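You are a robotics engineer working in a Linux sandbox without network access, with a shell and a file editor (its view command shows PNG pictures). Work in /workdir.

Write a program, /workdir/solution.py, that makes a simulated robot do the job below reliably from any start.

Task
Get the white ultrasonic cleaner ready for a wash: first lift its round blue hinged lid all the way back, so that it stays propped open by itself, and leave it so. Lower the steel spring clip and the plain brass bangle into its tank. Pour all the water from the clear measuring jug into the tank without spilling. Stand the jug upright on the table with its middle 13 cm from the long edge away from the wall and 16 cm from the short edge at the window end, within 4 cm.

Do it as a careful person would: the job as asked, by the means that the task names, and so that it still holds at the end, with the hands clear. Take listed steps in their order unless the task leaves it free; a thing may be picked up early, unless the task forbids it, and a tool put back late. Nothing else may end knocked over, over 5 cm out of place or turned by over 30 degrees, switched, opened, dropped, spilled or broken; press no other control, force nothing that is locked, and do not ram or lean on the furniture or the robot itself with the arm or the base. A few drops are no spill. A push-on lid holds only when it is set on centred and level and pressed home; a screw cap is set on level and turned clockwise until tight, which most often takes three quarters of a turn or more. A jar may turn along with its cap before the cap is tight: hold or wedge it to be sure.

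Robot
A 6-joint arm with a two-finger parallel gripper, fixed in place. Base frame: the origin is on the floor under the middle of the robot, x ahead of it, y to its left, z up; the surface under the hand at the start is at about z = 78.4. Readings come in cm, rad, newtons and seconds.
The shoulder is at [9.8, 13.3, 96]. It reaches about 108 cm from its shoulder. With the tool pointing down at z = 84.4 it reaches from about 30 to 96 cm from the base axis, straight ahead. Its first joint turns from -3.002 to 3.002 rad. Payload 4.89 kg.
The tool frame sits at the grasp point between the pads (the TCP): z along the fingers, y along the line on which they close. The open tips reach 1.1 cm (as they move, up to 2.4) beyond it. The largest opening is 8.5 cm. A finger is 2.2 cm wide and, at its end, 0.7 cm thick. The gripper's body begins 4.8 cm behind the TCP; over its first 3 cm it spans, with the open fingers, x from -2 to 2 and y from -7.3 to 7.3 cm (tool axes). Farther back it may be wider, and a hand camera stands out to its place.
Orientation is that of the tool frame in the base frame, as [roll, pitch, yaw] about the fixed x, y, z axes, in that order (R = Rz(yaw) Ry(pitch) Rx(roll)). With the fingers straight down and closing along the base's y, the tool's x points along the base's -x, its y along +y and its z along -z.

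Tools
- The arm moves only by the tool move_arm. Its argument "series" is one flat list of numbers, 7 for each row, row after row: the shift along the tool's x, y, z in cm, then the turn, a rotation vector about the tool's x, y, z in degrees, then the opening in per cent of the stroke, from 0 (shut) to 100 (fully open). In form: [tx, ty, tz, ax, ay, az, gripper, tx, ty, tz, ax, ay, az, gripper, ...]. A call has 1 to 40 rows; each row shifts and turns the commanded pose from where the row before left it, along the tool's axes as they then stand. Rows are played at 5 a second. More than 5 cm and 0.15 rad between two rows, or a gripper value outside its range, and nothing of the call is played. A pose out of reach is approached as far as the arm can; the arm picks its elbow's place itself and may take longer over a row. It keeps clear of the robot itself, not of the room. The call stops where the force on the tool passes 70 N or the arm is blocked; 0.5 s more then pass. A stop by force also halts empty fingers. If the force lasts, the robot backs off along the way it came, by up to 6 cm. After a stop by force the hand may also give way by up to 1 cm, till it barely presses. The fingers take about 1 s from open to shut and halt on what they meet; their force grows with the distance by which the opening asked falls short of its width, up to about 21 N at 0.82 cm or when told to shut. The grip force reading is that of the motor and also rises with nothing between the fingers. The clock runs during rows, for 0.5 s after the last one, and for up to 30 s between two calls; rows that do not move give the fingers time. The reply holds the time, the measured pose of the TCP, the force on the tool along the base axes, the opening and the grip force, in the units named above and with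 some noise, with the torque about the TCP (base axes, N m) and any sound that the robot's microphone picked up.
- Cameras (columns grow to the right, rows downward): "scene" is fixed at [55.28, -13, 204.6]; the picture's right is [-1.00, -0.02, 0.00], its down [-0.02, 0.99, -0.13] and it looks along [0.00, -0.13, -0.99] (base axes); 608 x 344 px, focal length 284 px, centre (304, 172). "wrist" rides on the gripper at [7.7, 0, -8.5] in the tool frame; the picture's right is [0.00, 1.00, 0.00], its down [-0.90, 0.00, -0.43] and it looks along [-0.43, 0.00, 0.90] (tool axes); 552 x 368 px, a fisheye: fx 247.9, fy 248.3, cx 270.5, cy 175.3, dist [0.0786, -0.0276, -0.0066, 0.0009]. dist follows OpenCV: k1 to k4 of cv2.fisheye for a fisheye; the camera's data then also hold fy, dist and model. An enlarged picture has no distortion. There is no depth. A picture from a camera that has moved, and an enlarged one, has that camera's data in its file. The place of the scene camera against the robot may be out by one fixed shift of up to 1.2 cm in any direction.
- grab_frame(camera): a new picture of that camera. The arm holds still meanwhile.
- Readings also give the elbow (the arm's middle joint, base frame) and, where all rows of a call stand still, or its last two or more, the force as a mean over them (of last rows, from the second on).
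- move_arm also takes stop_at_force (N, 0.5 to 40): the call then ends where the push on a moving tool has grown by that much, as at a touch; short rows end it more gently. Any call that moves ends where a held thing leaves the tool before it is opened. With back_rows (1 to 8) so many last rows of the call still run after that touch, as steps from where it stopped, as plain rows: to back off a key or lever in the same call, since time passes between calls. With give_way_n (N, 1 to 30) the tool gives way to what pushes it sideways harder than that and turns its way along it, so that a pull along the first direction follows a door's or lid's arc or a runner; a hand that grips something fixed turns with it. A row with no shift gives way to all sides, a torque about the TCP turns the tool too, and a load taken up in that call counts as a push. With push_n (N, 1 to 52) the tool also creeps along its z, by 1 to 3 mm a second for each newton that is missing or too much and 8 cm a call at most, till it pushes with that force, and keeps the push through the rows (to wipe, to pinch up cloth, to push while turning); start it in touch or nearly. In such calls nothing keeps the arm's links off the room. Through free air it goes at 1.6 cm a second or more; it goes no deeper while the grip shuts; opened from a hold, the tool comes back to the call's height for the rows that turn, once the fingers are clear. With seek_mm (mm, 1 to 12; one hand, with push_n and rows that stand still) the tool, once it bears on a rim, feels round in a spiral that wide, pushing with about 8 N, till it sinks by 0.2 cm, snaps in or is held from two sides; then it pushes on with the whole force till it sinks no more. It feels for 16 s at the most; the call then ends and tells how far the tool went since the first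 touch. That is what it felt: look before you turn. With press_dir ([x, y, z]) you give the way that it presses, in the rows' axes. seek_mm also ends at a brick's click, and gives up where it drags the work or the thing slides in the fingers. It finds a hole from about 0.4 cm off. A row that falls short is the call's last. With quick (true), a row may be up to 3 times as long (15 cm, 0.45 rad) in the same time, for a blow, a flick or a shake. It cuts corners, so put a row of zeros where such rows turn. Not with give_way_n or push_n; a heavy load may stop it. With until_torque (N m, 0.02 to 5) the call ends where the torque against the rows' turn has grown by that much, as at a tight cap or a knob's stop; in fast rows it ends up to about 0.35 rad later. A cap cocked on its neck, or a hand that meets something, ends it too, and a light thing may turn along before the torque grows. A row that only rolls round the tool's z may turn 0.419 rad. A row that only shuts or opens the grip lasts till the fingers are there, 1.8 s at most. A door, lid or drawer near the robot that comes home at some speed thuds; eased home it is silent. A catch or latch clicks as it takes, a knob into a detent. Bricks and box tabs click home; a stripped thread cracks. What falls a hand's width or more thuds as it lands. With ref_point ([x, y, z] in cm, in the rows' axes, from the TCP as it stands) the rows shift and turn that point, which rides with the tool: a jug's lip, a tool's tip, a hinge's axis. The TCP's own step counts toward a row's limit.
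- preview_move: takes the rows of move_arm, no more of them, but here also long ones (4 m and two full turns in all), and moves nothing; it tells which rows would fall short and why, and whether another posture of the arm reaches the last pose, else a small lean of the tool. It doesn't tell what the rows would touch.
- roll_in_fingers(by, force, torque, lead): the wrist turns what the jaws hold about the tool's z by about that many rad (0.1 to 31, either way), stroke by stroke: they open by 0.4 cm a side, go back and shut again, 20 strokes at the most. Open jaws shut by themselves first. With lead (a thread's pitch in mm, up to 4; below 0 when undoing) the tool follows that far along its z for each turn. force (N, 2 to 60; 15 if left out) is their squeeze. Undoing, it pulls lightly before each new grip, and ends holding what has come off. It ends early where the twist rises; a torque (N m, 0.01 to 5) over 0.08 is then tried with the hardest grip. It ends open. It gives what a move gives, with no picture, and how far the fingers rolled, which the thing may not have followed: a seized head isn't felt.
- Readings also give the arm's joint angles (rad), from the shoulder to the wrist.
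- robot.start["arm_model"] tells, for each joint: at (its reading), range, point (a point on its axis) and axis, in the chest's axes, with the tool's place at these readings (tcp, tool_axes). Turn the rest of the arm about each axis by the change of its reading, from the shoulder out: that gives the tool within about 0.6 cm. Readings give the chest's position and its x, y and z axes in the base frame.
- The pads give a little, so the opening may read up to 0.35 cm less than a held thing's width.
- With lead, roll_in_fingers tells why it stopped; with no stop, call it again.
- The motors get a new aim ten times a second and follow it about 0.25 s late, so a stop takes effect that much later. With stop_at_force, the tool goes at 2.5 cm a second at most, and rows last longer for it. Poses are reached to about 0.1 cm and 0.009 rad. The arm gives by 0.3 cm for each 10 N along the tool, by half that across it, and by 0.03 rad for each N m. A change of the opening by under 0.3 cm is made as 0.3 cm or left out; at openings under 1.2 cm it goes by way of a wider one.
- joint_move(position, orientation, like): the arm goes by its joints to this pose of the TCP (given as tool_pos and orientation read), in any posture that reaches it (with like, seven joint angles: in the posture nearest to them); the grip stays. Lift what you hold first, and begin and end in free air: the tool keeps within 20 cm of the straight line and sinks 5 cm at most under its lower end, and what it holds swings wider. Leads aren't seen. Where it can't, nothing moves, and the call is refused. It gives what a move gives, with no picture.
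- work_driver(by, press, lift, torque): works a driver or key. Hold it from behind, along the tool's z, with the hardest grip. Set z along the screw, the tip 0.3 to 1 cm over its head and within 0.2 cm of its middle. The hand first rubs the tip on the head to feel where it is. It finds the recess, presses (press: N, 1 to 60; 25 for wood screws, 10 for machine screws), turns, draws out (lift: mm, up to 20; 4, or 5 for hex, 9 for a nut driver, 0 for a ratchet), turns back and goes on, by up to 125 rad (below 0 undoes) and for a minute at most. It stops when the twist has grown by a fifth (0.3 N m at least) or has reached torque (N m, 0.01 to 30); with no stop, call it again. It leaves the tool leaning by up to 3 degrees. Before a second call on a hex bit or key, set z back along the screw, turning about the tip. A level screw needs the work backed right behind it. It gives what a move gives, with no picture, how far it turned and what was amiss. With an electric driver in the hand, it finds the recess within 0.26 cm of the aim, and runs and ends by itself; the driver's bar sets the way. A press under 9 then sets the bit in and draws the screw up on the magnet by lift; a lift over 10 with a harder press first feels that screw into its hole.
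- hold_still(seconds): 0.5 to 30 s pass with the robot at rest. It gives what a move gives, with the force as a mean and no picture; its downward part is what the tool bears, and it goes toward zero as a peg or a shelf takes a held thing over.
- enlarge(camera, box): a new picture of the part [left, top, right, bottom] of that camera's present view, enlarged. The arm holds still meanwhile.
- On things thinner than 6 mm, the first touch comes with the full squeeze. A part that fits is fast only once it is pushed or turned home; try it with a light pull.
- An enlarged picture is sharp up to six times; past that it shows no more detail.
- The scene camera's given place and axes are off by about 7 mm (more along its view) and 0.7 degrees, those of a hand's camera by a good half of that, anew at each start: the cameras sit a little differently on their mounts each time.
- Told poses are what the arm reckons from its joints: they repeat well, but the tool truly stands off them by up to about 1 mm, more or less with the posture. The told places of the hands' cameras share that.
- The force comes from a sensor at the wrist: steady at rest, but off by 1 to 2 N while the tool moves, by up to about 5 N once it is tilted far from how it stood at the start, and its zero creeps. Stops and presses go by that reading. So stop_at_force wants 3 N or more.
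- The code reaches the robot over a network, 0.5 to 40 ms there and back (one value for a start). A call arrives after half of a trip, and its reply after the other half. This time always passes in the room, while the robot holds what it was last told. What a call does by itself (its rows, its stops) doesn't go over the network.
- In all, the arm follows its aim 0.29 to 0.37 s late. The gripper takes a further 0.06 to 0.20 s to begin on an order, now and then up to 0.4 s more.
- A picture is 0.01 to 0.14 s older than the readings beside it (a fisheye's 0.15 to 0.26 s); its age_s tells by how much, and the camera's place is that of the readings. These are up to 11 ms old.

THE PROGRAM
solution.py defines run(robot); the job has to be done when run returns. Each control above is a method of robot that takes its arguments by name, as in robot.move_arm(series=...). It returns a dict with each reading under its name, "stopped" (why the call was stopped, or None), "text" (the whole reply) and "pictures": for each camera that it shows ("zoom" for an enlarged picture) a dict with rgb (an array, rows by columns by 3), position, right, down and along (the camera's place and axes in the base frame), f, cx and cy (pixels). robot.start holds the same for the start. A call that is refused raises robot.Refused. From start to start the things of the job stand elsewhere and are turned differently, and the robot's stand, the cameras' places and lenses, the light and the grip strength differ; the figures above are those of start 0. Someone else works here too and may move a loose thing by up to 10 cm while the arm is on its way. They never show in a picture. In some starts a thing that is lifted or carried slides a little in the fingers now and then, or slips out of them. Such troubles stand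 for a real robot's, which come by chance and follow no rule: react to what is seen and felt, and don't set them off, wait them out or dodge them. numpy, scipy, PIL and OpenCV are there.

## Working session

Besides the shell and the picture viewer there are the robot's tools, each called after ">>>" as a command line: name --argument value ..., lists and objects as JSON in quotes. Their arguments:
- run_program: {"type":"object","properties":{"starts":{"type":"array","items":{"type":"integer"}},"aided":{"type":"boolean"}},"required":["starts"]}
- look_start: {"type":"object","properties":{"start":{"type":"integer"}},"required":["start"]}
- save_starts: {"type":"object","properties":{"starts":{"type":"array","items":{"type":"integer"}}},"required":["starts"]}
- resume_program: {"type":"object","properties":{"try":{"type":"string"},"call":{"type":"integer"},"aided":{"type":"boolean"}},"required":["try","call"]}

Start 0 reads:
t: 0.0
tool_pos: [45.88, 2.56, 128.62]
orientation: [-3.14, 0.0, -3.141]
ft_force: [0.0, 0.0, 0.0]
torque: [0.0, 0.0, 0.0]
opening: 8.51
grip_force: 0.1
joint angles: [-0.278, -0.202, 0.0, 1.375, 1.175, 1.573, -0.278]
elbow: [-1.99, 2.98, 137.59]
chest position: [-0.0, -0.02, 96.0]
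chest axes: [[1.0, 0.0, 0.0], [0.0, 1.0, 0.0], [0.0, 0.0, 1.0]]
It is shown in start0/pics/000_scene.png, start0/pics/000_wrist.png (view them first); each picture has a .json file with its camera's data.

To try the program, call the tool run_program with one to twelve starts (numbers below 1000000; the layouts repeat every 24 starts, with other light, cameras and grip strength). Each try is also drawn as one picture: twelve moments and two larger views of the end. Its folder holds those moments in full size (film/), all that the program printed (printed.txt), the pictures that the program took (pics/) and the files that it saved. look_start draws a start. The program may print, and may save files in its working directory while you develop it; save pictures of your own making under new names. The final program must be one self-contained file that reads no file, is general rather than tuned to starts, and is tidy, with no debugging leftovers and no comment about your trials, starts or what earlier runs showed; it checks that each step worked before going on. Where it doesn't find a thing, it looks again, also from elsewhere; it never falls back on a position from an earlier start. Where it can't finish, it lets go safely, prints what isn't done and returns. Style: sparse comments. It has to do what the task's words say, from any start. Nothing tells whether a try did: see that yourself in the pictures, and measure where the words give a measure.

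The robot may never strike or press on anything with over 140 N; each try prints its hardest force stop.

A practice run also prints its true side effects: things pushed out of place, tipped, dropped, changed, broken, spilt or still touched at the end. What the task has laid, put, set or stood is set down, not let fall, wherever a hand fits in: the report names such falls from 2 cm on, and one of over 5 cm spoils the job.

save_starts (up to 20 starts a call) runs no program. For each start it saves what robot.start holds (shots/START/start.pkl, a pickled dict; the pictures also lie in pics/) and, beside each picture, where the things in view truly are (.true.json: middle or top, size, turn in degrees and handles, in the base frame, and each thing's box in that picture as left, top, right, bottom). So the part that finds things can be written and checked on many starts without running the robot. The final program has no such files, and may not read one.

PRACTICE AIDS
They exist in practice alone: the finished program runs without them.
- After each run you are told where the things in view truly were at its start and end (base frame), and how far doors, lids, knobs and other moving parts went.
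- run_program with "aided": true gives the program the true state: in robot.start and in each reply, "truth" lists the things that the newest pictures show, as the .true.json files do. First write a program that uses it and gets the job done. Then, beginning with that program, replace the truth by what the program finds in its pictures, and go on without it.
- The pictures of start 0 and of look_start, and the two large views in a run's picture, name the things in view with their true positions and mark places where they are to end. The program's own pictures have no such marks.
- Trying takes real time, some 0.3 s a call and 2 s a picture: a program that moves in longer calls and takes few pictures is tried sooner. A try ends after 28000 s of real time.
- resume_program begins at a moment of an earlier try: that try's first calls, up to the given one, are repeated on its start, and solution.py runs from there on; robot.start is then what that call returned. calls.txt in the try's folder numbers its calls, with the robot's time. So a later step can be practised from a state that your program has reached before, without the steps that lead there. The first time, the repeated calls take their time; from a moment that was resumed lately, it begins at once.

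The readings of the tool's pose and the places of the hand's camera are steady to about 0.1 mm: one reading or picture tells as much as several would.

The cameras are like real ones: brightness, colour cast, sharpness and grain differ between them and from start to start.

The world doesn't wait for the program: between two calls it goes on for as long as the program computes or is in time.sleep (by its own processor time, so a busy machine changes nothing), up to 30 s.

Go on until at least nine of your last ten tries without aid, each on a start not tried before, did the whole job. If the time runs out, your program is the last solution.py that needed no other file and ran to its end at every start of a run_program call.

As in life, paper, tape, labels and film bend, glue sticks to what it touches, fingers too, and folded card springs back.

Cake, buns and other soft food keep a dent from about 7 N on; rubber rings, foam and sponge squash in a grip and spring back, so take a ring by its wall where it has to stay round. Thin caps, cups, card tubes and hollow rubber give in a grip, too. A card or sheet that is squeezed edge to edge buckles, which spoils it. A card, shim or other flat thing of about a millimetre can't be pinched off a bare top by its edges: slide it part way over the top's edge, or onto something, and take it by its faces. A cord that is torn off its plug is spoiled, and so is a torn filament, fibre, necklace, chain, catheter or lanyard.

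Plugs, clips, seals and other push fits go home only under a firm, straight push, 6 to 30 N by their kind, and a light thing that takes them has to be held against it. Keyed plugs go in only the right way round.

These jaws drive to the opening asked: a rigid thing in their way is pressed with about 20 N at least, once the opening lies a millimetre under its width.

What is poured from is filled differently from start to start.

```bash
cd /workdir; ls -laR . | head -50; cat start0/pics/*.json; nproc; free -g; python3 -V; python3 -c "import cv2, scipy, numpy; print(cv2.__version__, scipy.__version__, numpy.__version__)"
```

```text
.:
total 16
drwxr-xr-x  4 agent agent 4096 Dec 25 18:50 .
drwxr-xr-x 22 root  root  4096 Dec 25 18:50 ..
drwxr-xr-x  2 agent agent 4096 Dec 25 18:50 pics
drwxr-xr-x  3 agent agent 4096 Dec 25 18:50 start0

./pics:
total 8
drwxr-xr-x 2 agent agent 4096 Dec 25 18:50 .
drwxr-xr-x 4 agent agent 4096 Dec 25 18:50 ..

./start0:
total 12
drwxr-xr-x 3 agent agent 4096 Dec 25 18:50 .
drwxr-xr-x 4 agent agent 4096 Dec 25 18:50 ..
drwxr-xr-x 2 agent agent 4096 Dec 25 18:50 pics

./start0/pics:
total 664
drwxr-xr-x 2 agent agent   4096 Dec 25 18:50 .
drwxr-xr-x 3 agent agent   4096 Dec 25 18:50 ..
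-rw-r--r-- 1 agent agent    195 Jan  1  1970 000_scene.json
-rw-r--r-- 1 agent agent 352871 Jan  1  1970 000_scene.png
-rw-r--r-- 1 agent agent    271 Jan  1  1970 000_wrist.json
-rw-r--r-- 1 agent agent 304734 Jan  1  1970 000_wrist.png
{"position": [55.28, -13.0, 204.6], "right": [-0.9998, -0.0218, 0.0], "down": [-0.0217, 0.9917, -0.1265], "along": [0.0028, -0.1265, -0.992], "f": 284.2, "cx": 304.0, "cy": 172.0, "age_s": 0.047}{"position": [38.18, 2.54, 137.03], "right": [-0.0007, 1.0, -0.0024], "down": [0.9024, 0.0017, 0.4311], "along": [0.4311, -0.0019, -0.9023], "f": 247.9, "cx": 270.5, "cy": 175.3, "fy": 248.3, "dist": [0.0786, -0.0276, -0.0066, 0.0009], "model": "fisheye", "age_s": 0.247}2
               total        used        free      shared  buff/cache   available
Mem:               3           0           3           0           0           3
Swap:              0           0           0
Python 3.13.15
4.12.0 1.16.1 2.3.5
```

View /workdir/start0/pics/000_scene.png

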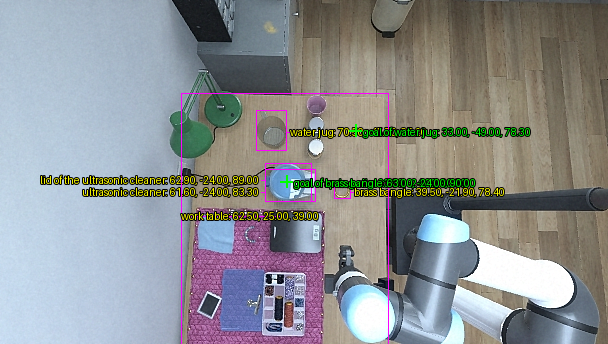

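View /workdir/start0/pics/000_wrist.png

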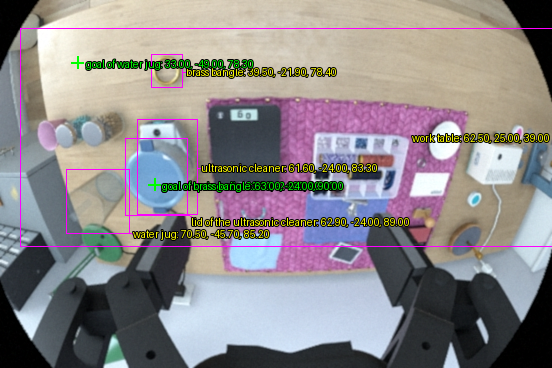

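>>> save_starts --starts '[0,1,2,3,4,5,6,7,8,9,10,11,12,13,14,15,16,17,18,19]'

```text
shots/0: start.pkl, pics/000_scene.true.json, pics/000_wrist.true.json
shots/1: start.pkl, pics/000_scene.true.json, pics/000_wrist.true.json
shots/2: start.pkl, pics/000_scene.true.json, pics/000_wrist.true.json
shots/3: start.pkl, pics/000_scene.true.json, pics/000_wrist.true.json
shots/4: start.pkl, pics/000_scene.true.json, pics/000_wrist.true.json
shots/5: start.pkl, pics/000_scene.true.json, pics/000_wrist.true.json
shots/6: start.pkl, pics/000_scene.true.json, pics/000_wrist.true.json
shots/7: start.pkl, pics/000_scene.true.json, pics/000_wrist.true.json
shots/8: start.pkl, pics/000_scene.true.json, pics/000_wrist.true.json
shots/9: start.pkl, pics/000_scene.true.json, pics/000_wrist.true.json
shots/10: start.pkl, pics/000_scene.true.json, pics/000_wrist.true.json
shots/11: start.pkl, pics/000_scene.true.json, pics/000_wrist.true.json
shots/12: start.pkl, pics/000_scene.true.json, pics/000_wrist.true.json
shots/13: start.pkl, pics/000_scene.true.json, pics/000_wrist.true.json
shots/14: start.pkl, pics/000_scene.true.json, pics/000_wrist.true.json
shots/15: start.pkl, pics/000_scene.true.json, pics/000_wrist.true.json
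shots/16: start.pkl, pics/000_scene.true.json, pics/000_wrist.true.json
shots/17: start.pkl, pics/000_scene.true.json, pics/000_wrist.true.json
shots/18: start.pkl, pics/000_scene.true.json, pics/000_wrist.true.json
shots/19: start.pkl, pics/000_scene.true.json, pics/000_wrist.true.json
```

>>> look_start --start 1

```text
t: 0.0
tool_pos: [27.35, 27.66, 129.99]
orientation: [3.14, 0.002, 3.141]
ft_force: [0.0, 0.0, 0.0]
torque: [0.0, 0.0, 0.0]
opening: 8.51
grip_force: 0.0
joint angles: [0.518, -0.305, 0.0, 1.408, 1.105, 1.569, 0.52]
elbow: [-5.51, -5.71, 136.51]
chest position: [0.02, 0.02, 96.01]
chest axes: [[1.0, 0.0, 0.0], [0.0, 1.0, 0.0], [0.0, 0.0, 1.0]]
pictures: runs/002_start1/pics/000_scene.png, runs/002_start1/pics/000_wrist.png
```

>>> save_starts --starts '[20,21,22,23,24,25,26,27,28,29,30,31,32,33,34,35,36,37,38,39]'

```text
shots/20: start.pkl, pics/000_scene.true.json, pics/000_wrist.true.json
shots/21: start.pkl, pics/000_scene.true.json, pics/000_wrist.true.json
shots/22: start.pkl, pics/000_scene.true.json, pics/000_wrist.true.json
shots/23: start.pkl, pics/000_scene.true.json, pics/000_wrist.true.json
shots/24: start.pkl, pics/000_scene.true.json, pics/000_wrist.true.json
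shots/25: start.pkl, pics/000_scene.true.json, pics/000_wrist.true.json
shots/26: start.pkl, pics/000_scene.true.json, pics/000_wrist.true.json
shots/27: start.pkl, pics/000_scene.true.json, pics/000_wrist.true.json
shots/28: start.pkl, pics/000_scene.true.json, pics/000_wrist.true.json
shots/29: start.pkl, pics/000_scene.true.json, pics/000_wrist.true.json
shots/30: start.pkl, pics/000_scene.true.json, pics/000_wrist.true.json
shots/31: start.pkl, pics/000_scene.true.json, pics/000_wrist.true.json
shots/32: start.pkl, pics/000_scene.true.json, pics/000_wrist.true.json
shots/33: start.pkl, pics/000_scene.true.json, pics/000_wrist.true.json
shots/34: start.pkl, pics/000_scene.true.json, pics/000_wrist.true.json
shots/35: start.pkl, pics/000_scene.true.json, pics/000_wrist.true.json
shots/36: start.pkl, pics/000_scene.true.json, pics/000_wrist.true.json
shots/37: start.pkl, pics/000_scene.true.json, pics/000_wrist.true.json
shots/38: start.pkl, pics/000_scene.true.json, pics/000_wrist.true.json
shots/39: start.pkl, pics/000_scene.true.json, pics/000_wrist.true.json
```

```bash
cd /workdir; ls -R shots/0; cat shots/0/pics/*.true.json; python3 -c "
import pickle
s=pickle.load(open('shots/0/start.pkl','rb'))
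for k,v in s.items():
    if k=='pictures':
        for c,p in v.items(): print(c,{a:(b.shape if hasattr(b,'shape') and a=='rgb' else b) for a,b in p.items()})
    else: print(k,repr(v))
"
```

```text
shots/0:
pics
start.pkl

shots/0/pics:
000_scene.json
000_scene.png
000_scene.true.json
000_wrist.json
000_wrist.png
000_wrist.true.json
{"time_s": 0.0, "things": [{"name": "lid of the ultrasonic cleaner", "centre": [62.9, -24.0, 89.0], "handles": [[54.1, -24.0, 89.0]], "moves": "turns", "axis": [0.0, 1.0, 0.0], "pivot": [71.1, -24.0, 89.1], "now": -0.0, "shut_open": [0.0, 102.0], "box": [265, 163, 311, 201]}, {"name": "ultrasonic cleaner", "centre": [61.6, -24.0, 83.3], "size": [15.2, 20.4, 10.7], "yaw": -90.0, "tilt": 0, "foot_top_z": [78.0, 88.7], "box": [265, 169, 315, 201]}, {"name": "brass bangle", "centre": [39.5, -21.9, 78.4], "size": [7.0, 6.7, 0.8], "yaw": 150.0, "tilt": 0, "foot_top_z": [78.0, 78.8], "box": [334, 182, 350, 198]}, {"name": "water jug", "centre": [70.5, -45.7, 85.2], "size": [17.3, 12.0, 14.5], "yaw": -63.0, "tilt": 0, "foot_top_z": [78.0, 92.5], "handles": [[74.1, -52.9, 86.0]], "box": [256, 110, 286, 150]}, {"name": "work table", "centre": [62.5, 25.0, 39.0], "size": [180.0, 85.0, 78.0], "yaw": -90.0, "tilt": 0, "foot_top_z": [0.0, 78.0], "box": [181, 93, 388, 344]}]}{"time_s": 0.0, "things": [{"name": "lid of the ultrasonic cleaner", "centre": [62.9, -24.0, 89.0], "handles": [[54.1, -24.0, 89.0]], "moves": "turns", "axis": [0.0, 1.0, 0.0], "pivot": [71.1, -24.0, 89.1], "now": -0.0, "shut_open": [0.0, 102.0], "box": [125, 138, 187, 215]}, {"name": "ultrasonic cleaner", "centre": [61.6, -24.0, 83.3], "size": [15.2, 20.4, 10.7], "yaw": -90.0, "tilt": 0, "foot_top_z": [78.0, 88.7], "box": [137, 119, 197, 214]}, {"name": "brass bangle", "centre": [39.5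, -21.9, 78.4], "size": [7.0, 6.7, 0.8], "yaw": 150.0, "tilt": 0, "foot_top_z": [78.0, 78.8], "box": [151, 54, 182, 87]}, {"name": "water jug", "centre": [70.5, -45.7, 85.2], "size": [17.3, 12.0, 14.5], "yaw": -63.0, "tilt": 0, "foot_top_z": [78.0, 92.5], "handles": [[74.1, -52.9, 86.0]], "box": [66, 169, 129, 233]}, {"name": "work table", "centre": [62.5, 25.0, 39.0], "size": [180.0, 85.0, 78.0], "yaw": -90.0, "tilt": 0, "foot_top_z": [0.0, 78.0], "box": [20, 28, 560, 246]}]}stopped None
text 't: 0.0\ntool_pos: [45.88, 2.56, 128.62]\norientation: [-3.14, 0.0, -3.141]\nft_force: [0.0, 0.0, 0.0]\ntorque: [0.0, 0.0, 0.0]\nopening: 8.51\ngrip_force: 0.1\njoint angles: [-0.278, -0.202, 0.0, 1.375, 1.175, 1.573, -0.278]\nelbow: [-1.99, 2.98, 137.59]\nchest position: [-0.0, -0.02, 96.0]\nchest axes: [[1.0, 0.0, 0.0], [0.0, 1.0, 0.0], [0.0, 0.0, 1.0]]'
t 0.0
tool_pos [45.88, 2.56, 128.62]
orientation [-3.14, 0.0, -3.141]
ft_force [0.0, 0.0, 0.0]
torque [0.0, 0.0, 0.0]
opening 8.51
grip_force 0.1
joint angles [-0.278, -0.202, 0.0, 1.375, 1.175, 1.573, -0.278]
elbow [-1.99, 2.98, 137.59]
chest position [-0.0, -0.02, 96.0]
chest axes [[1.0, 0.0, 0.0], [0.0, 1.0, 0.0], [0.0, 0.0, 1.0]]
scene {'position': array([ 55.28, -13.  , 204.6 ]), 'right': array([-0.9998, -0.0218,  0.    ]), 'down': array([-0.0217,  0.9917, -0.1265]), 'along': array([ 0.0028, -0.1265, -0.992 ]), 'f': 284.2, 'cx': 304.0, 'cy': 172.0, 'age_s': 0.047, 'rgb': (344, 608, 3)}
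wrist {'position': array([ 38.18,   2.54, 137.03]), 'right': array([-7.0e-04,  1.0e+00, -2.4e-03]), 'down': array([0.9024, 0.0017, 0.4311]), 'along': array([ 0.4311, -0.0019, -0.9023]), 'f': 247.9, 'cx': 270.5, 'cy': 175.3, 'fy': 248.3, 'dist': array([ 0.0786, -0.0276, -0.0066,  0.0009]), 'model': 'fisheye', 'age_s': 0.247, 'rgb': (368, 552, 3)}
arm_model {'at': [-0.27751, -0.20193, 0.0, 1.37532, 1.17391, 1.57237, -0.27768], 'range': [[-2.96706, 2.96706], [-1.65806, 1.95477], [0.0, 0.0], [0.03491, 2.86234], [-1.15192, 4.76475], [-2.96706, 2.96706], [-3.05433, 3.05433]], 'point': [[6.0, 0.0, 0.0], [9.78, 13.27, 0.0], [9.78, 13.27, 0.0], [-2.0, 3.01, 41.64], [32.76, -6.9, 56.81], [36.24, 5.32, 56.81], [45.86, 2.56, 46.81]], 'axis': [[0.0, 0.0, 1.0], [0.274, 0.9617, 0.0], [0.0, 0.0, 0.0], [0.274, 0.9617, 0.0], [-0.274, -0.9617, 0.0], [-0.9617, 0.274, -0.0005], [0.0001, -0.0016, -1.0]], 'slides': [False, False, False, False, False, False, False], 'tcp': [45.86, 2.54, 32.61], 'tool_axes': [[-1.0, -0.0002, -0.0001], [-0.0002, 1.0, -0.0016], [0.0001, -0.0016, -1.0]]}
```

View /workdir/runs/002_start1/pics/000_scene.png

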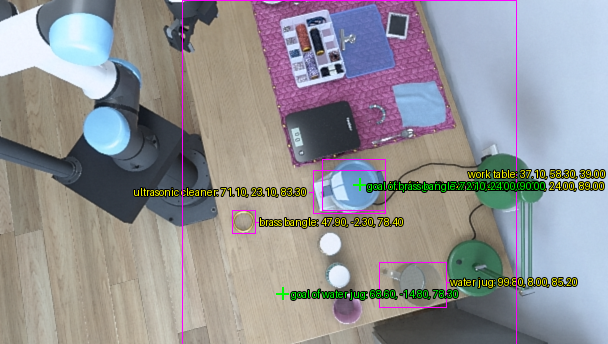

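```bash
cd /workdir; cat > summ.py <<'E'
import json,pickle,sys
for i in range(40):
    s=pickle.load(open(f'shots/{i}/start.pkl','rb'))
    th={}
    for c in ('scene','wrist'):
        for t in json.load(open(f'shots/{i}/pics/000_{c}.true.json'))['things']:
            th.setdefault(t['name'],[t,''])[1]+=c[0]
    p=s['pictures']['scene']
    print(i,s['tool_pos'],p['position'],p['along'],p['f'],p['rgb'].shape)
    for n,(t,c) in th.items():
        print('    ',c,n,{k:v for k,v in t.items() if k in('centre','size','yaw','handles','pivot','shut_open','tilt') and not (k=='tilt' and v==0)})
E
python3 summ.py | head -175
```

```text
0 [45.88, 2.56, 128.62] [ 55.28 -13.   204.6 ] [ 0.0028 -0.1265 -0.992 ] 284.2 (344, 608, 3)
     sw lid of the ultrasonic cleaner {'centre': [62.9, -24.0, 89.0], 'handles': [[54.1, -24.0, 89.0]], 'pivot': [71.1, -24.0, 89.1], 'shut_open': [0.0, 102.0]}
     sw ultrasonic cleaner {'centre': [61.6, -24.0, 83.3], 'size': [15.2, 20.4, 10.7], 'yaw': -90.0}
     sw brass bangle {'centre': [39.5, -21.9, 78.4], 'size': [7.0, 6.7, 0.8], 'yaw': 150.0}
     sw water jug {'centre': [70.5, -45.7, 85.2], 'size': [17.3, 12.0, 14.5], 'yaw': -63.0, 'handles': [[74.1, -52.9, 86.0]]}
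     sw work table {'centre': [62.5, 25.0, 39.0], 'size': [180.0, 85.0, 78.0], 'yaw': -90.0}
1 [27.35, 27.66, 129.99] [ 67.6   -1.53 207.71] [-0.0985  0.1681 -0.9808] 406.2 (344, 608, 3)
     sw lid of the ultrasonic cleaner {'centre': [72.0, 24.0, 89.0], 'handles': [[65.8, 17.7, 89.0]], 'pivot': [77.9, 29.8, 89.1], 'shut_open': [0.0, 102.0]}
     sw ultrasonic cleaner {'centre': [71.1, 23.1, 83.3], 'size': [15.2, 20.4, 10.7], 'yaw': -45.0}
     sw brass bangle {'centre': [47.9, -2.3, 78.4], 'size': [7.0, 6.7, 0.8], 'yaw': 4.0}
     sw water jug {'centre': [99.8, 8.0, 85.2], 'size': [17.3, 12.0, 14.5], 'yaw': -168.0, 'handles': [[91.9, 6.3, 86.0]]}
     sw work table {'centre': [37.1, 58.3, 39.0], 'size': [180.0, 85.0, 78.0], 'yaw': -45.0}
2 [46.58, -8.71, 126.47] [ 81.51 -37.45 199.14] [-0.214   0.1225 -0.9691] 371.3 (344, 608, 3)
     sw lid of the ultrasonic cleaner {'centre': [62.9, -29.0, 89.0], 'handles': [[54.1, -29.0, 89.0]], 'pivot': [71.1, -29.0, 89.1], 'shut_open': [0.0, 102.0]}
     sw spring clip {'centre': [75.5, 21.3, 78.8], 'size': [8.2, 6.3, 0.6], 'yaw': -90.0, 'tilt': 1}
     sw ultrasonic cleaner {'centre': [61.6, -29.0, 83.3], 'size': [15.2, 20.4, 10.7], 'yaw': -90.0}
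     sw brass bangle {'centre': [41.2, -36.4, 78.4], 'size': [7.0, 6.7, 0.8], 'yaw': 118.0}
     sw water jug {'centre': [68.0, -58.1, 85.2], 'size': [17.3, 12.0, 14.5], 'yaw': 24.0, 'handles': [[75.4, -54.9, 86.0]]}
     sw work table {'centre': [62.5, 20.0, 39.0], 'size': [180.0, 85.0, 78.0], 'yaw': -90.0}
3 [41.3, 13.94, 124.49] [ 64.79  41.14 204.9 ] [-0.1133 -0.0824 -0.9901] 382.3 (344, 608, 3)
     sw lid of the ultrasonic cleaner {'centre': [68.5, 34.6, 89.0], 'handles': [[62.3, 28.4, 89.0]], 'pivot': [74.3, 40.4, 89.1], 'shut_open': [0.0, 102.0]}
     sw spring clip {'centre': [41.8, 79.1, 78.8], 'size': [8.2, 6.3, 0.6], 'yaw': -45.0, 'tilt': 1}
     sw ultrasonic cleaner {'centre': [67.6, 33.7, 83.3], 'size': [15.2, 20.4, 10.7], 'yaw': -45.0}
     sw brass bangle {'centre': [42.8, 21.6, 78.4], 'size': [7.0, 6.7, 0.8], 'yaw': -158.0}
     sw water jug {'centre': [92.2, 24.3, 85.2], 'size': [17.3, 12.0, 14.5], 'yaw': 177.0, 'handles': [[84.2, 24.8, 86.0]]}
     sw work table {'centre': [33.6, 68.9, 39.0], 'size': [180.0, 85.0, 78.0], 'yaw': -45.0}
4 [18.87, -43.57, 124.5] [ 58.38  18.54 202.35] [-0.0763 -0.297  -0.9518] 303.2 (344, 608, 3)
     sw lid of the ultrasonic cleaner {'centre': [62.9, -24.0, 89.0], 'handles': [[54.1, -24.0, 89.0]], 'pivot': [71.1, -24.0, 89.1], 'shut_open': [0.0, 102.0]}
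     sw ultrasonic cleaner {'centre': [61.6, -24.0, 83.3], 'size': [15.2, 20.4, 10.7], 'yaw': -90.0}
     sw brass bangle {'centre': [28.0, -30.5, 78.4], 'size': [7.0, 6.7, 0.8], 'yaw': 5.0}
     sw water jug {'centre': [68.4, -55.8, 85.2], 'size': [17.3, 12.0, 14.5], 'yaw': 104.0, 'handles': [[66.5, -48.0, 86.0]]}
     sw work table {'centre': [62.5, 25.0, 39.0], 'size': [180.0, 85.0, 78.0], 'yaw': -90.0}
5 [41.37, 26.55, 120.39] [ 76.17  -8.97 201.96] [-0.1816  0.1879 -0.9652] 385.2 (344, 608, 3)
     sw lid of the ultrasonic cleaner {'centre': [68.5, 27.5, 89.0], 'handles': [[62.3, 21.3, 89.0]], 'pivot': [74.3, 33.3, 89.1], 'shut_open': [0.0, 102.0]}
     sw spring clip {'centre': [41.8, 72.0, 78.8], 'size': [8.2, 6.3, 0.6], 'yaw': -45.0, 'tilt': 1}
     sw ultrasonic cleaner {'centre': [67.6, 26.6, 83.3], 'size': [15.2, 20.4, 10.7], 'yaw': -45.0}
     sw brass bangle {'centre': [33.9, 7.2, 78.4], 'size': [7.0, 6.7, 0.8], 'yaw': -10.0}
     sw water jug {'centre': [95.0, 14.5, 85.2], 'size': [17.3, 12.0, 14.5], 'yaw': 148.0, 'handles': [[88.2, 18.7, 86.0]]}
     sw work table {'centre': [33.6, 61.9, 39.0], 'size': [180.0, 85.0, 78.0], 'yaw': -45.0}
     sw bead scale tare button {'centre': [49.1, 29.3, 80.3], 'handles': [[49.1, 29.3, 80.5]], 'shut_open': [0.0, 0.2]}
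     sw start key of the ultrasonic cleaner {'centre': [61.7, 20.7, 83.1], 'handles': [[61.7, 20.7, 83.2]], 'shut_open': [0.0, 0.2]}
     sw bead scale {'centre': [51.2, 39.3, 79.3], 'size': [17.0, 22.0, 1.8], 'yaw': -45.0}
6 [23.15, 31.19, 129.83] [ 48.76  59.04 200.87] [ 0.0676 -0.2687 -0.9609] 319.9 (344, 608, 3)
     sw lid of the ultrasonic cleaner {'centre': [68.5, 27.5, 89.0], 'handles': [[62.3, 21.3, 89.0]], 'pivot': [74.3, 33.3, 89.1], 'shut_open': [0.0, 102.0]}
     sw ultrasonic cleaner {'centre': [67.6, 26.6, 83.3], 'size': [15.2, 20.4, 10.7], 'yaw': -45.0}
     sw brass bangle {'centre': [53.7, -0.7, 78.4], 'size': [7.0, 6.7, 0.8], 'yaw': -68.0}
     sw water jug {'centre': [99.2, 9.3, 85.2], 'size': [17.3, 12.0, 14.5], 'yaw': -140.0, 'handles': [[93.0, 4.2, 86.0]]}
     sw work table {'centre': [33.6, 61.9, 39.0], 'size': [180.0, 85.0, 78.0], 'yaw': -45.0}
7 [22.53, 38.39, 119.11] [ 56.84  31.15 204.93] [-0.0809 -0.0291 -0.9963] 318.6 (344, 608, 3)
     sw lid of the ultrasonic cleaner {'centre': [65.0, 31.0, 89.0], 'handles': [[58.8, 24.8, 89.0]], 'pivot': [70.8, 36.8, 89.1], 'shut_open': [0.0, 102.0]}
     sw ultrasonic cleaner {'centre': [64.1, 30.1, 83.3], 'size': [15.2, 20.4, 10.7], 'yaw': -45.0}
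     sw brass bangle {'centre': [53.7, 9.5, 78.4], 'size': [7.0, 6.7, 0.8], 'yaw': 100.0}
     sw water jug {'centre': [87.8, 21.1, 85.2], 'size': [17.3, 12.0, 14.5], 'yaw': 159.0, 'handles': [[80.3, 24.0, 86.0]]}
     sw work table {'centre': [30.1, 65.4, 39.0], 'size': [180.0, 85.0, 78.0], 'yaw': -45.0}
8 [30.74, -39.34, 130.04] [ 52.39   4.44 204.02] [-0.0452 -0.179  -0.9828] 329.3 (344, 608, 3)
     sw lid of the ultrasonic cleaner {'centre': [62.9, -29.0, 89.0], 'handles': [[54.1, -29.0, 89.0]], 'pivot': [71.1, -29.0, 89.1], 'shut_open': [0.0, 102.0]}
     sw ultrasonic cleaner {'centre': [61.6, -29.0, 83.3], 'size': [15.2, 20.4, 10.7], 'yaw': -90.0}
     sw brass bangle {'centre': [25.8, -17.4, 78.4], 'size': [7.0, 6.7, 0.8], 'yaw': 6.0}
     sw water jug {'centre': [72.1, -48.1, 85.2], 'size': [17.3, 12.0, 14.5], 'yaw': -151.0, 'handles': [[65.1, -52.0, 86.0]]}
     sw work table {'centre': [62.5, 20.0, 39.0], 'size': [180.0, 85.0, 78.0], 'yaw': -90.0}
9 [30.97, 35.88, 125.13] [ 54.39  12.6  207.13] [ 0.1146  0.0315 -0.9929] 331.7 (344, 608, 3)
     sw lid of the ultrasonic cleaner {'centre': [68.5, 27.5, 89.0], 'handles': [[62.3, 21.3, 89.0]], 'pivot': [74.3, 33.3, 89.1], 'shut_open': [0.0, 102.0]}
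     sw ultrasonic cleaner {'centre': [67.6, 26.6, 83.3], 'size': [15.2, 20.4, 10.7], 'yaw': -45.0}
     sw brass bangle {'centre': [52.5, 0.4, 78.4], 'size': [7.0, 6.7, 0.8], 'yaw': -29.0}
     sw water jug {'centre': [94.8, 15.5, 85.2], 'size': [17.3, 12.0, 14.5], 'yaw': 75.0, 'handles': [[96.9, 23.2, 86.0]]}
     sw work table {'centre': [33.6, 61.9, 39.0], 'size': [180.0, 85.0, 78.0], 'yaw': -45.0}
10 [42.5, -23.88, 127.47] [ 50.49 -38.35 208.07] [ 0.0366  0.0216 -0.9991] 281.3 (344, 608, 3)
     sw lid of the ultrasonic cleaner {'centre': [62.9, -24.0, 89.0], 'handles': [[54.1, -24.0, 89.0]], 'pivot': [71.1, -24.0, 89.1], 'shut_open': [0.0, 102.0]}
     sw spring clip {'centre': [75.5, 26.4, 78.8], 'size': [8.2, 6.3, 0.6], 'yaw': -90.0, 'tilt': 1}
     sw ultrasonic cleaner {'centre': [61.6, -24.0, 83.3], 'size': [15.2, 20.4, 10.7], 'yaw': -90.0}
     sw brass bangle {'centre': [25.9, -35.4, 78.4], 'size': [7.0, 6.7, 0.8], 'yaw': 94.0}
     sw water jug {'centre': [68.4, -55.1, 85.2], 'size': [17.3, 12.0, 14.5], 'yaw': -134.0, 'handles': [[62.8, -60.8, 86.0]]}
     sw work table {'centre': [62.5, 25.0, 39.0], 'size': [180.0, 85.0, 78.0], 'yaw': -90.0}
     sw lid {'centre': [51.5, -39.0, 87.4], 'size': [6.1, 6.1, 1.5], 'yaw': -90.0}
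11 [38.48, 38.91, 120.17] [ 76.42  11.83 203.11] [-0.2064 -0.0056 -0.9784] 277.8 (344, 608, 3)
     sw lid of the ultrasonic cleaner {'centre': [68.5, 27.5, 89.0], 'handles': [[62.3, 21.3, 89.0]], 'pivot': [74.3, 33.3, 89.1], 'shut_open': [0.0, 102.0]}
     sw spring clip {'centre': [41.8, 72.0, 78.8], 'size': [8.2, 6.3, 0.6], 'yaw': -45.0, 'tilt': 1}
     sw ultrasonic cleaner {'centre': [67.6, 26.6, 83.3], 'size': [15.2, 20.4, 10.7], 'yaw': -45.0}
     sw brass bangle {'centre': [56.9, 12.6, 78.4], 'size': [7.0, 6.7, 0.8], 'yaw': -91.0}
     sw water jug {'centre': [93.6, 10.9, 85.2], 'size': [17.3, 12.0, 14.5], 'yaw': -146.0, 'handles': [[86.9, 6.4, 86.0]]}
     sw work table {'centre': [33.6, 61.9, 39.0], 'size': [180.0, 85.0, 78.0], 'yaw': -45.0}
     sw bead scale tare button {'centre': [49.1, 29.3, 80.3], 'handles': [[49.1, 29.3, 80.5]], 'shut_open': [0.0, 0.2]}
     sw bead scale {'centre': [51.3, 39.2, 79.3], 'size': [17.0, 22.0, 1.8], 'yaw': -45.0}
     sw spool of purple and white waxed thread {'centre': [36.6, 56.9, 80.5], 'size': [9.1, 3.8, 3.8], 'yaw': -45.0}
     ssww banded hank of black cord {'centre': [44.2, 57.8, 80.9], 'size': [2.1, 7.6, 1.5], 'yaw': -45.0}
12 [32.25, 21.49, 129.55] [ 73.07   3.06 203.11] [-0.1387  0.1319 -0.9815] 386.1 (344, 608, 3)
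     sw lid of the ultrasonic cleaner {'centre': [72.0, 31.0, 89.0], 'handles': [[65.8, 24.8, 89.0]], 'pivot': [77.9, 36.8, 89.1], 'shut_open': [0.0, 102.0]}
     sw spring clip {'centre': [45.3, 75.5, 78.8], 'size': [8.2, 6.3, 0.6], 'yaw': -45.0, 'tilt': 1}
     sw ultrasonic cleaner {'centre': [71.1, 30.1, 83.3], 'size': [15.2, 20.4, 10.7], 'yaw': -45.0}
     sw brass bangle {'centre': [36.3, 10.0, 78.4], 'size': [7.0, 6.7, 0.8], 'yaw': -132.0}
     sw water jug {'centre': [91.3, 18.3, 85.2], 'size': [17.3, 12.0, 14.5], 'yaw': 147.0, 'handles': [[84.6, 22.6, 86.0]]}
     sw work table {'centre': [37.1, 65.4, 39.0], 'size': [180.0, 85.0, 78.0], 'yaw': -45.0}
13 [55.93, -2.66, 119.69] [ 47.64  44.13 204.55] [ 0.1481 -0.1661 -0.9749] 263.5 (344, 608, 3)
     sw lid of the ultrasonic cleaner {'centre': [68.5, 34.6, 89.0], 'handles': [[62.3, 28.4, 89.0]], 'pivot': [74.3, 40.4, 89.1], 'shut_open': [0.0, 102.0]}
     sw spring clip {'centre': [41.8, 79.1, 78.8], 'size': [8.2, 6.3, 0.6], 'yaw': -45.0, 'tilt': 1}
     sw ultrasonic cleaner {'centre': [67.6, 33.7, 83.3], 'size': [15.2, 20.4, 10.7], 'yaw': -45.0}
     sw brass bangle {'centre': [48.1, 6.1, 78.4], 'size': [7.0, 6.7, 0.8], 'yaw': 3.0}
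     sw water jug {'centre': [89.9, 26.6, 85.2], 'size': [17.3, 12.0, 14.5], 'yaw': 124.0, 'handles': [[85.4, 33.3, 86.0]]}
     sw work table {'centre': [33.6, 69.0, 39.0], 'size': [180.0, 85.0, 78.0], 'yaw': -45.0}
     ssww lid {'centre': [71.1, 15.9, 87.4], 'size': [6.1, 6.1, 1.5], 'yaw': -45.0}
     sw jar of wooden beads {'centre': [71.1, 15.9, 82.9], 'size': [7.2, 7.2, 9.8], 'yaw': -45.0}
14 [27.63, 38.56, 123.48] [ 62.61   8.16 203.95] [-0.1166  0.0969 -0.9884] 362.6 (344, 608, 3)
     sw lid of the ultrasonic cleaner {'centre': [65.0, 31.1, 89.0], 'handles': [[58.8, 24.8, 89.0]], 'pivot': [70.8, 36.9, 89.1], 'shut_open': [0.0, 102.0]}
     sw ultrasonic cleaner {'centre': [64.1, 30.1, 83.3], 'size': [15.2, 20.4, 10.7], 'yaw': -45.0}
     sw brass bangle {'centre': [44.3, 17.3, 78.4], 'size': [7.0, 6.7, 0.8], 'yaw': -111.0}
     sw water jug {'centre': [91.2, 19.0, 85.2], 'size': [17.3, 12.0, 14.5], 'yaw': -42.0, 'handles': [[97.1, 13.6, 86.0]]}
     sw work table {'centre': [30.0, 65.4, 39.0], 'size': [180.0, 85.0, 78.0], 'yaw': -45.0}
15 [28.65, 37.81, 121.01] [ 24.12   4.69 202.49] [ 0.3032  0.1647 -0.9386] 349.9 (344, 608, 3)
     sw lid of the ultrasonic cleaner {'centre': [75.6, 27.5, 89.0], 'handles': [[69.4, 21.3, 89.0]], 'pivot': [81.4, 33.3, 89.1], 'shut_open': [0.0, 102.0]}
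     sw ultrasonic cleaner {'centre': [74.7, 26.6, 83.3], 'size': [15.2, 20.4, 10.7], 'yaw': -45.0}
     sw brass bangle {'centre': [48.4, 5.5, 78.4], 'size': [7.0, 6.7, 0.8], 'yaw': -35.0}
     sw water jug {'centre': [99.3, 8.7, 85.2], 'size': [17.3, 12.0, 14.5], 'yaw': -140.0, 'handles': [[93.1, 3.6, 86.0]]}
     sw work table {'centre': [40.6, 61.9, 39.0], 'size': [180.0, 85.0, 78.0], 'yaw': -45.0}
16 [19.96, 42.44, 119.28] [ 35.32  -4.42 207.68] [ 0.1626  0.1955 -0.9671] 344.0 (344, 608, 3)
     sw lid of the ultrasonic cleaner {'centre': [65.0, 31.0, 89.0], 'handles': [[58.8, 24.8, 89.0]], 'pivot': [70.8, 36.8, 89.1], 'shut_open': [0.0, 102.0]}
     sw ultrasonic cleaner {'centre': [64.1, 30.1, 83.3], 'size': [15.2, 20.4, 10.7], 'yaw': -45.0}
     sw brass bangle {'centre': [29.6, 12.2, 78.4], 'size': [7.0, 6.7, 0.8], 'yaw': -142.0}
     sw water jug {'centre': [88.2, 9.1, 85.2], 'size': [17.3, 12.0, 14.5], 'yaw': 135.0, 'handles': [[82.5, 14.7, 86.0]]}
     sw work table {'centre': [30.1, 65.4, 39.0], 'size': [180.0, 85.0, 78.0], 'yaw': -45.0}
     sw spool of purple and white waxed thread {'centre': [33.0, 60.4, 80.5], 'size': [9.1, 3.8, 3.8], 'yaw': -45.0}
17 [14.53, 35.97, 128.54] [ 28.24  33.67 208.42] [ 0.1558 -0.1197 -0.9805] 357.4 (344, 608, 3)
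     sw lid of the ultrasonic cleaner {'centre': [65.0, 31.1, 89.0], 'handles': [[58.8, 24.8, 89.0]], 'pivot': [70.8, 36.9, 89.1], 'shut_open': [0.0, 102.0]}
     sw ultrasonic cleaner {'centre': [64.1, 30.1, 83.3], 'size': [15.2, 20.4, 10.7], 'yaw': -45.0}
     sw brass bangle {'centre': [41.5, 4.2, 78.4], 'size': [7.0, 6.7, 0.8], 'yaw': -86.0}
     sw water jug {'centre': [93.3, 14.1, 85.2], 'size': [17.3, 12.0, 14.5], 'yaw': -165.0, 'handles': [[85.6, 12.1, 86.0]]}
     sw work table {'centre': [30.0, 65.4, 39.0], 'size': [180.0, 85.0, 78.0], 'yaw': -45.0}
18 [37.32, -29.29, 128.44] [ 75.48 -22.73 201.38] [-0.2602  0.0418 -0.9647] 369.8 (344, 608, 3)
     sw lid of the ultrasonic cleaner {'centre': [62.9, -29.0, 89.0], 'handles': [[54.1, -29.0, 89.0]], 'pivot': [71.1, -29.0, 89.1], 'shut_open': [0.0, 102.0]}
     sw spring clip {'centre': [75.5, 21.3, 78.8], 'size': [8.2, 6.3, 0.6], 'yaw': -90.0, 'tilt': 1}
     sw ultrasonic cleaner {'centre': [61.6, -29.0, 83.3], 'size': [15.2, 20.4, 10.7], 'yaw': -90.0}
     sw brass bangle {'centre': [25.6, -34.9, 78.4], 'size': [7.0, 6.7, 0.8], 'yaw': -73.0}
     sw water jug {'centre': [70.5, -56.0, 85.2], 'size': [17.3, 12.0, 14.5], 'yaw': -4.0, 'handles': [[78.6, -56.6, 86.0]]}
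     sw work table {'centre': [62.5, 20.0, 39.0], 'size': [180.0, 85.0, 78.0], 'yaw': -90.0}
19 [53.73, 15.88, 120.22] [ 47.28  32.98 204.71] [ 0.0267 -0.0776 -0.9966] 332.9 (344, 608, 3)
     sw lid of the ultrasonic cleaner {'centre': [68.5, 27.5, 89.0], 'handles': [[62.3, 21.3, 89.0]], 'pivot': [74.3, 33.3, 89.1], 'shut_open': [0.0, 102.0]}
     sw spring clip {'centre': [41.8, 72.0, 78.8], 'size': [8.2, 6.3, 0.6], 'yaw': -45.0, 'tilt': 1}
     sw ultrasonic cleaner {'centre': [67.6, 26.6, 83.3], 'size': [15.2, 20.4, 10.7], 'yaw': -45.0}
     sw brass bangle {'centre': [41.8, 22.9, 78.4], 'size': [7.0, 6.7, 0.8], 'yaw': 47.0}
     sw water jug {'centre': [86.9, 14.6, 85.2], 'size': [17.3, 12.0, 14.5], 'yaw': 122.0, 'handles': [[82.6, 21.4, 86.0]]}
     sw work table {'centre': [33.6, 61.9, 39.0], 'size': [180.0, 85.0, 78.0], 'yaw': -45.0}
     ssww lid {'centre': [71.1, 8.9, 87.4], 'size': [6.1, 6.1, 1.5], 'yaw': -45.0}
     sw start key of the ultrasonic cleaner {'centre': [61.7, 20.7, 83.1], 'handles': [[61.7, 20.7, 83.2]], 'shut_open': [0.0, 0.2]}
     sw bead scale tare button {'centre': [49.1, 29.3, 80.3], 'handles': [[49.1, 29.3, 80.5]], 'shut_open': [0.0, 0.2]}
     sw jar of wooden beads {'centre': [71.1, 8.9, 82.9], 'size': [7.2, 7.2, 9.8], 'yaw': -45.0}
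20 [28.81, 35.76, 121.06] [ 53.44  61.73 201.81] [ 0.0892 -0.2932 -0.9519] 300.7 (344, 608, 3)
     sw lid of the ultrasonic cleaner {'centre': [68.5, 27.5, 89.0], 'handles': [[62.3, 21.3, 89.0]], 'pivot': [74.3, 33.3, 89.1], 'shut_open': [0.0, 102.0]}
     sw ultrasonic cleaner {'centre': [67.6, 26.6, 83.3], 'size': [15.2, 20.4, 10.7], 'yaw': -45.0}
     sw brass bangle {'centre': [45.0, 20.4, 78.4], 'size': [7.0, 6.7, 0.8], 'yaw': 98.0}
     sw water jug {'centre': [100.0, 11.9, 85.2], 'size': [17.3, 12.0, 14.5], 'yaw': 166.0, 'handles': [[92.2, 13.8, 86.0]]}
     sw work table {'centre': [33.6, 61.9, 39.0], 'size': [180.0, 85.0, 78.0], 'yaw': -45.0}
21 [45.6, 13.13, 122.53] [ 39.37 -17.83 206.77] [ 0.0949 -0.1296 -0.987 ] 349.1 (344, 608, 3)
     sw lid of the ultrasonic cleaner {'centre': [62.9, -34.0, 89.0], 'handles': [[54.1, -34.0, 89.0]], 'pivot': [71.1, -34.0, 89.1], 'shut_open': [0.0, 102.0]}
     sw ultrasonic cleaner {'centre': [61.6, -34.0, 83.3], 'size': [15.2, 20.4, 10.7], 'yaw': -90.0}
     sw brass bangle {'centre': [40.2, -16.1, 78.4], 'size': [7.0, 6.7, 0.8], 'yaw': 109.0}
     sw water jug {'centre': [70.8, -65.6, 85.2], 'size': [17.3, 12.0, 14.5], 'yaw': 170.0, 'handles': [[62.9, -64.1, 86.0]]}
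     sw work table {'centre': [62.5, 15.0, 39.0], 'size': [180.0, 85.0, 78.0], 'yaw': -90.0}
     sw spool of purple and white waxed thread {'centre': [61.1, 9.4, 80.5], 'size': [9.1, 3.8, 3.8], 'yaw': -90.0}
22 [40.55, 21.56, 126.32] [ 58.41  12.99 205.3 ] [-4.000e-04  2.750e-02 -9.996e-01] 357.0 (344, 608, 3)
     sw lid of the ultrasonic cleaner {'centre': [72.0, 31.0, 89.0], 'handles': [[65.8, 24.8, 89.0]], 'pivot': [77.9, 36.8, 89.1], 'shut_open': [0.0, 102.0]}
     sw spring clip {'centre': [45.3, 75.5, 78.8], 'size': [8.2, 6.3, 0.6], 'yaw': -45.0, 'tilt': 1}
     sw ultrasonic cleaner {'centre': [71.1, 30.1, 83.3], 'size': [15.2, 20.4, 10.7], 'yaw': -45.0}
     sw brass bangle {'centre': [51.3, 20.6, 78.4], 'size': [7.0, 6.7, 0.8], 'yaw': -21.0}
     sw water jug {'centre': [94.1, 17.0, 85.2], 'size': [17.3, 12.0, 14.5], 'yaw': 137.0, 'handles': [[88.3, 22.5, 86.0]]}
     sw work table {'centre': [37.1, 65.4, 39.0], 'size': [180.0, 85.0, 78.0], 'yaw': -45.0}
23 [26.22, 28.61, 127.81] [ 63.49  44.28 201.78] [-0.056  -0.209  -0.9763] 327.3 (344, 608, 3)
     sw lid of the ultrasonic cleaner {'centre': [68.5, 27.5, 89.0], 'handles': [[62.3, 21.3, 89.0]], 'pivot': [74.3, 33.3, 89.1], 'shut_open': [0.0, 102.0]}
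     sw spring clip {'centre': [41.8, 72.0, 78.8], 'size': [8.2, 6.3, 0.6], 'yaw': -45.0, 'tilt': 1}
     sw ultrasonic cleaner {'centre': [67.6, 26.6, 83.3], 'size': [15.2, 20.4, 10.7], 'yaw': -45.0}
     sw brass bangle {'centre': [55.4, 0.2, 78.4], 'size': [7.0, 6.7, 0.8], 'yaw': 106.0}
     sw water jug {'centre': [88.3, 15.0, 85.2], 'size': [17.3, 12.0, 14.5], 'yaw': -97.0, 'handles': [[87.4, 7.0, 86.0]]}
     sw work table {'centre': [33.6, 61.9, 39.0], 'size': [180.0, 85.0, 78.0], 'yaw': -45.0}
24 [38.55, -4.5, 129.77] [ 52.08 -10.94 204.85] [-0.0321 -0.1545 -0.9875] 256.4 (344, 608, 3)
     sw lid of the ultrasonic cleaner {'centre': [62.9, -24.0, 89.0], 'handles': [[54.1, -24.0, 89.0]], 'pivot': [71.1, -24.0, 89.1], 'shut_open': [0.0, 102.0]}
     sw ultrasonic cleaner {'centre': [61.6, -24.0, 83.3], 'size': [15.2, 20.4, 10.7], 'yaw': -90.0}
     sw brass bangle {'centre': [39.5, -21.9, 78.4], 'size': [7.0, 6.7, 0.8], 'yaw': 150.0}
```

```bash
cd /workdir; cat shots/2/pics/000_scene.true.json; echo; python3 summ.py | grep -E "^[0-9]|spring" | cut -c1-150 | tail -45; python3 -c "
from PIL import Image
ims=[Image.open(f'shots/{i}/pics/000_scene.png') for i in range(12)]
W=Image.new('RGB',(608*3,344*4))
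for k,im in enumerate(ims): W.paste(im,(608*(k%3),344*(k//3)))
W.save('pics/sheet0.png')
"
```

```text
{"time_s": 0.0, "things": [{"name": "lid of the ultrasonic cleaner", "centre": [62.9, -29.0, 89.0], "handles": [[54.1, -29.0, 89.0]], "moves": "turns", "axis": [0.0, 1.0, 0.0], "pivot": [71.1, -29.0, 89.1], "now": -0.0, "shut_open": [0.0, 102.0], "box": [271, 170, 321, 227]}, {"name": "spring clip", "centre": [75.5, 21.3, 78.8], "size": [8.2, 6.3, 0.6], "yaw": -90.0, "tilt": 1, "foot_top_z": [78.5, 79.2], "box": [432, 159, 455, 174]}, {"name": "ultrasonic cleaner", "centre": [61.6, -29.0, 83.3], "size": [15.2, 20.4, 10.7], "yaw": -90.0, "tilt": 0, "foot_top_z": [78.0, 88.7], "box": [268, 167, 320, 230]}, {"name": "brass bangle", "centre": [41.2, -36.4, 78.4], "size": [7.0, 6.7, 0.8], "yaw": 118.0, "tilt": 0, "foot_top_z": [78.0, 78.8], "box": [236, 150, 257, 170]}, {"name": "water jug", "centre": [68.0, -58.1, 85.2], "size": [17.3, 12.0, 14.5], "yaw": 24.0, "tilt": 0, "foot_top_z": [78.0, 92.5], "handles": [[75.4, -54.9, 86.0]], "box": [188, 238, 244, 285]}, {"name": "work table", "centre": [62.5, 20.0, 39.0], "size": [180.0, 85.0, 78.0], "yaw": -90.0, "tilt": 0, "foot_top_z": [0.0, 78.0], "box": [131, 0, 608, 344]}]}
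11 [38.48, 38.91, 120.17] [ 76.42  11.83 203.11] [-0.2064 -0.0056 -0.9784] 277.8 (344, 608, 3)
     sw spring clip {'centre': [41.8, 72.0, 78.8], 'size': [8.2, 6.3, 0.6], 'yaw': -45.0, 'tilt': 1}
12 [32.25, 21.49, 129.55] [ 73.07   3.06 203.11] [-0.1387  0.1319 -0.9815] 386.1 (344, 608, 3)
     sw spring clip {'centre': [45.3, 75.5, 78.8], 'size': [8.2, 6.3, 0.6], 'yaw': -45.0, 'tilt': 1}
13 [55.93, -2.66, 119.69] [ 47.64  44.13 204.55] [ 0.1481 -0.1661 -0.9749] 263.5 (344, 608, 3)
     sw spring clip {'centre': [41.8, 79.1, 78.8], 'size': [8.2, 6.3, 0.6], 'yaw': -45.0, 'tilt': 1}
14 [27.63, 38.56, 123.48] [ 62.61   8.16 203.95] [-0.1166  0.0969 -0.9884] 362.6 (344, 608, 3)
15 [28.65, 37.81, 121.01] [ 24.12   4.69 202.49] [ 0.3032  0.1647 -0.9386] 349.9 (344, 608, 3)
16 [19.96, 42.44, 119.28] [ 35.32  -4.42 207.68] [ 0.1626  0.1955 -0.9671] 344.0 (344, 608, 3)
17 [14.53, 35.97, 128.54] [ 28.24  33.67 208.42] [ 0.1558 -0.1197 -0.9805] 357.4 (344, 608, 3)
18 [37.32, -29.29, 128.44] [ 75.48 -22.73 201.38] [-0.2602  0.0418 -0.9647] 369.8 (344, 608, 3)
     sw spring clip {'centre': [75.5, 21.3, 78.8], 'size': [8.2, 6.3, 0.6], 'yaw': -90.0, 'tilt': 1}
19 [53.73, 15.88, 120.22] [ 47.28  32.98 204.71] [ 0.0267 -0.0776 -0.9966] 332.9 (344, 608, 3)
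     sw spring clip {'centre': [41.8, 72.0, 78.8], 'size': [8.2, 6.3, 0.6], 'yaw': -45.0, 'tilt': 1}
20 [28.81, 35.76, 121.06] [ 53.44  61.73 201.81] [ 0.0892 -0.2932 -0.9519] 300.7 (344, 608, 3)
21 [45.6, 13.13, 122.53] [ 39.37 -17.83 206.77] [ 0.0949 -0.1296 -0.987 ] 349.1 (344, 608, 3)
22 [40.55, 21.56, 126.32] [ 58.41  12.99 205.3 ] [-4.000e-04  2.750e-02 -9.996e-01] 357.0 (344, 608, 3)
     sw spring clip {'centre': [45.3, 75.5, 78.8], 'size': [8.2, 6.3, 0.6], 'yaw': -45.0, 'tilt': 1}
23 [26.22, 28.61, 127.81] [ 63.49  44.28 201.78] [-0.056  -0.209  -0.9763] 327.3 (344, 608, 3)
     sw spring clip {'centre': [41.8, 72.0, 78.8], 'size': [8.2, 6.3, 0.6], 'yaw': -45.0, 'tilt': 1}
24 [38.55, -4.5, 129.77] [ 52.08 -10.94 204.85] [-0.0321 -0.1545 -0.9875] 256.4 (344, 608, 3)
25 [25.69, 39.87, 120.09] [ 93.98   9.54 201.72] [-0.2607  0.0485 -0.9642] 283.9 (344, 608, 3)
26 [16.37, -44.55, 122.57] [ 79.03 -11.11 201.02] [-0.1777 -0.2083 -0.9618] 277.6 (344, 608, 3)
27 [26.79, 37.01, 127.23] [ 76.42   7.45 200.57] [-0.2154  0.1218 -0.9689] 316.7 (344, 608, 3)
28 [53.45, 16.81, 121.57] [ 40.96 -44.73 206.59] [ 0.0175  0.1924 -0.9812] 378.6 (344, 608, 3)
29 [50.57, -2.81, 122.28] [ 37.86  24.6  209.09] [ 0.105  -0.0795 -0.9913] 372.2 (344, 608, 3)
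     sw spring clip {'centre': [41.8, 72.0, 78.8], 'size': [8.2, 6.3, 0.6], 'yaw': -45.0, 'tilt': 1}
30 [37.24, 10.96, 129.48] [ 64.7    3.86 206.53] [-0.0671  0.1817 -0.9811] 391.1 (344, 608, 3)
     sw spring clip {'centre': [41.8, 72.0, 78.8], 'size': [8.2, 6.3, 0.6], 'yaw': -45.0, 'tilt': 1}
31 [31.87, 22.19, 128.32] [ 58.9   46.25 202.74] [ 0.0079 -0.1576 -0.9875] 306.7 (344, 608, 3)
     sw spring clip {'centre': [38.3, 75.5, 78.8], 'size': [8.2, 6.3, 0.6], 'yaw': -45.0, 'tilt': 1}
32 [44.73, 15.72, 122.62] [ 64.77 -11.96 204.09] [-0.1242 -0.0834 -0.9888] 306.8 (344, 608, 3)
33 [45.92, -11.78, 127.09] [ 77.03  22.95 204.21] [-0.0714 -0.0336 -0.9969] 302.8 (344, 608, 3)
     sw spring clip {'centre': [41.8, 72.0, 78.8], 'size': [8.2, 6.3, 0.6], 'yaw': -45.0, 'tilt': 1}
34 [45.96, -11.54, 125.76] [ 59.46 -21.17 208.84] [-0.0219 -0.0207 -0.9995] 275.7 (344, 608, 3)
     sw spring clip {'centre': [75.5, 26.3, 78.8], 'size': [8.2, 6.3, 0.6], 'yaw': -90.0, 'tilt': 1}
35 [38.82, 0.1, 129.86] [ 67.29  50.37 201.08] [ 0.0139 -0.2404 -0.9706] 299.1 (344, 608, 3)
     sw spring clip {'centre': [41.8, 72.0, 78.8], 'size': [8.2, 6.3, 0.6], 'yaw': -45.0, 'tilt': 1}
36 [37.95, 7.92, 129.94] [ 61.67 -10.26 201.95] [-0.0774  0.2872 -0.9548] 401.3 (344, 608, 3)
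     sw spring clip {'centre': [45.3, 75.6, 78.8], 'size': [8.2, 6.3, 0.6], 'yaw': -45.0, 'tilt': 1}
37 [46.61, -8.56, 125.09] [ 37.18  35.8  205.17] [ 0.0894 -0.0778 -0.9929] 383.5 (344, 608, 3)
     sw spring clip {'centre': [41.8, 79.1, 78.8], 'size': [8.2, 6.3, 0.6], 'yaw': -45.0, 'tilt': 1}
38 [49.1, 17.96, 119.5] [ 46.83  44.64 204.74] [ 0.1386 -0.1352 -0.9811] 294.9 (344, 608, 3)
     sw spring clip {'centre': [38.3, 75.5, 78.8], 'size': [8.2, 6.3, 0.6], 'yaw': -45.0, 'tilt': 1}
39 [38.09, 28.28, 126.96] [ 72.34  -3.14 204.17] [-0.1327  0.1895 -0.9729] 409.7 (344, 608, 3)
```

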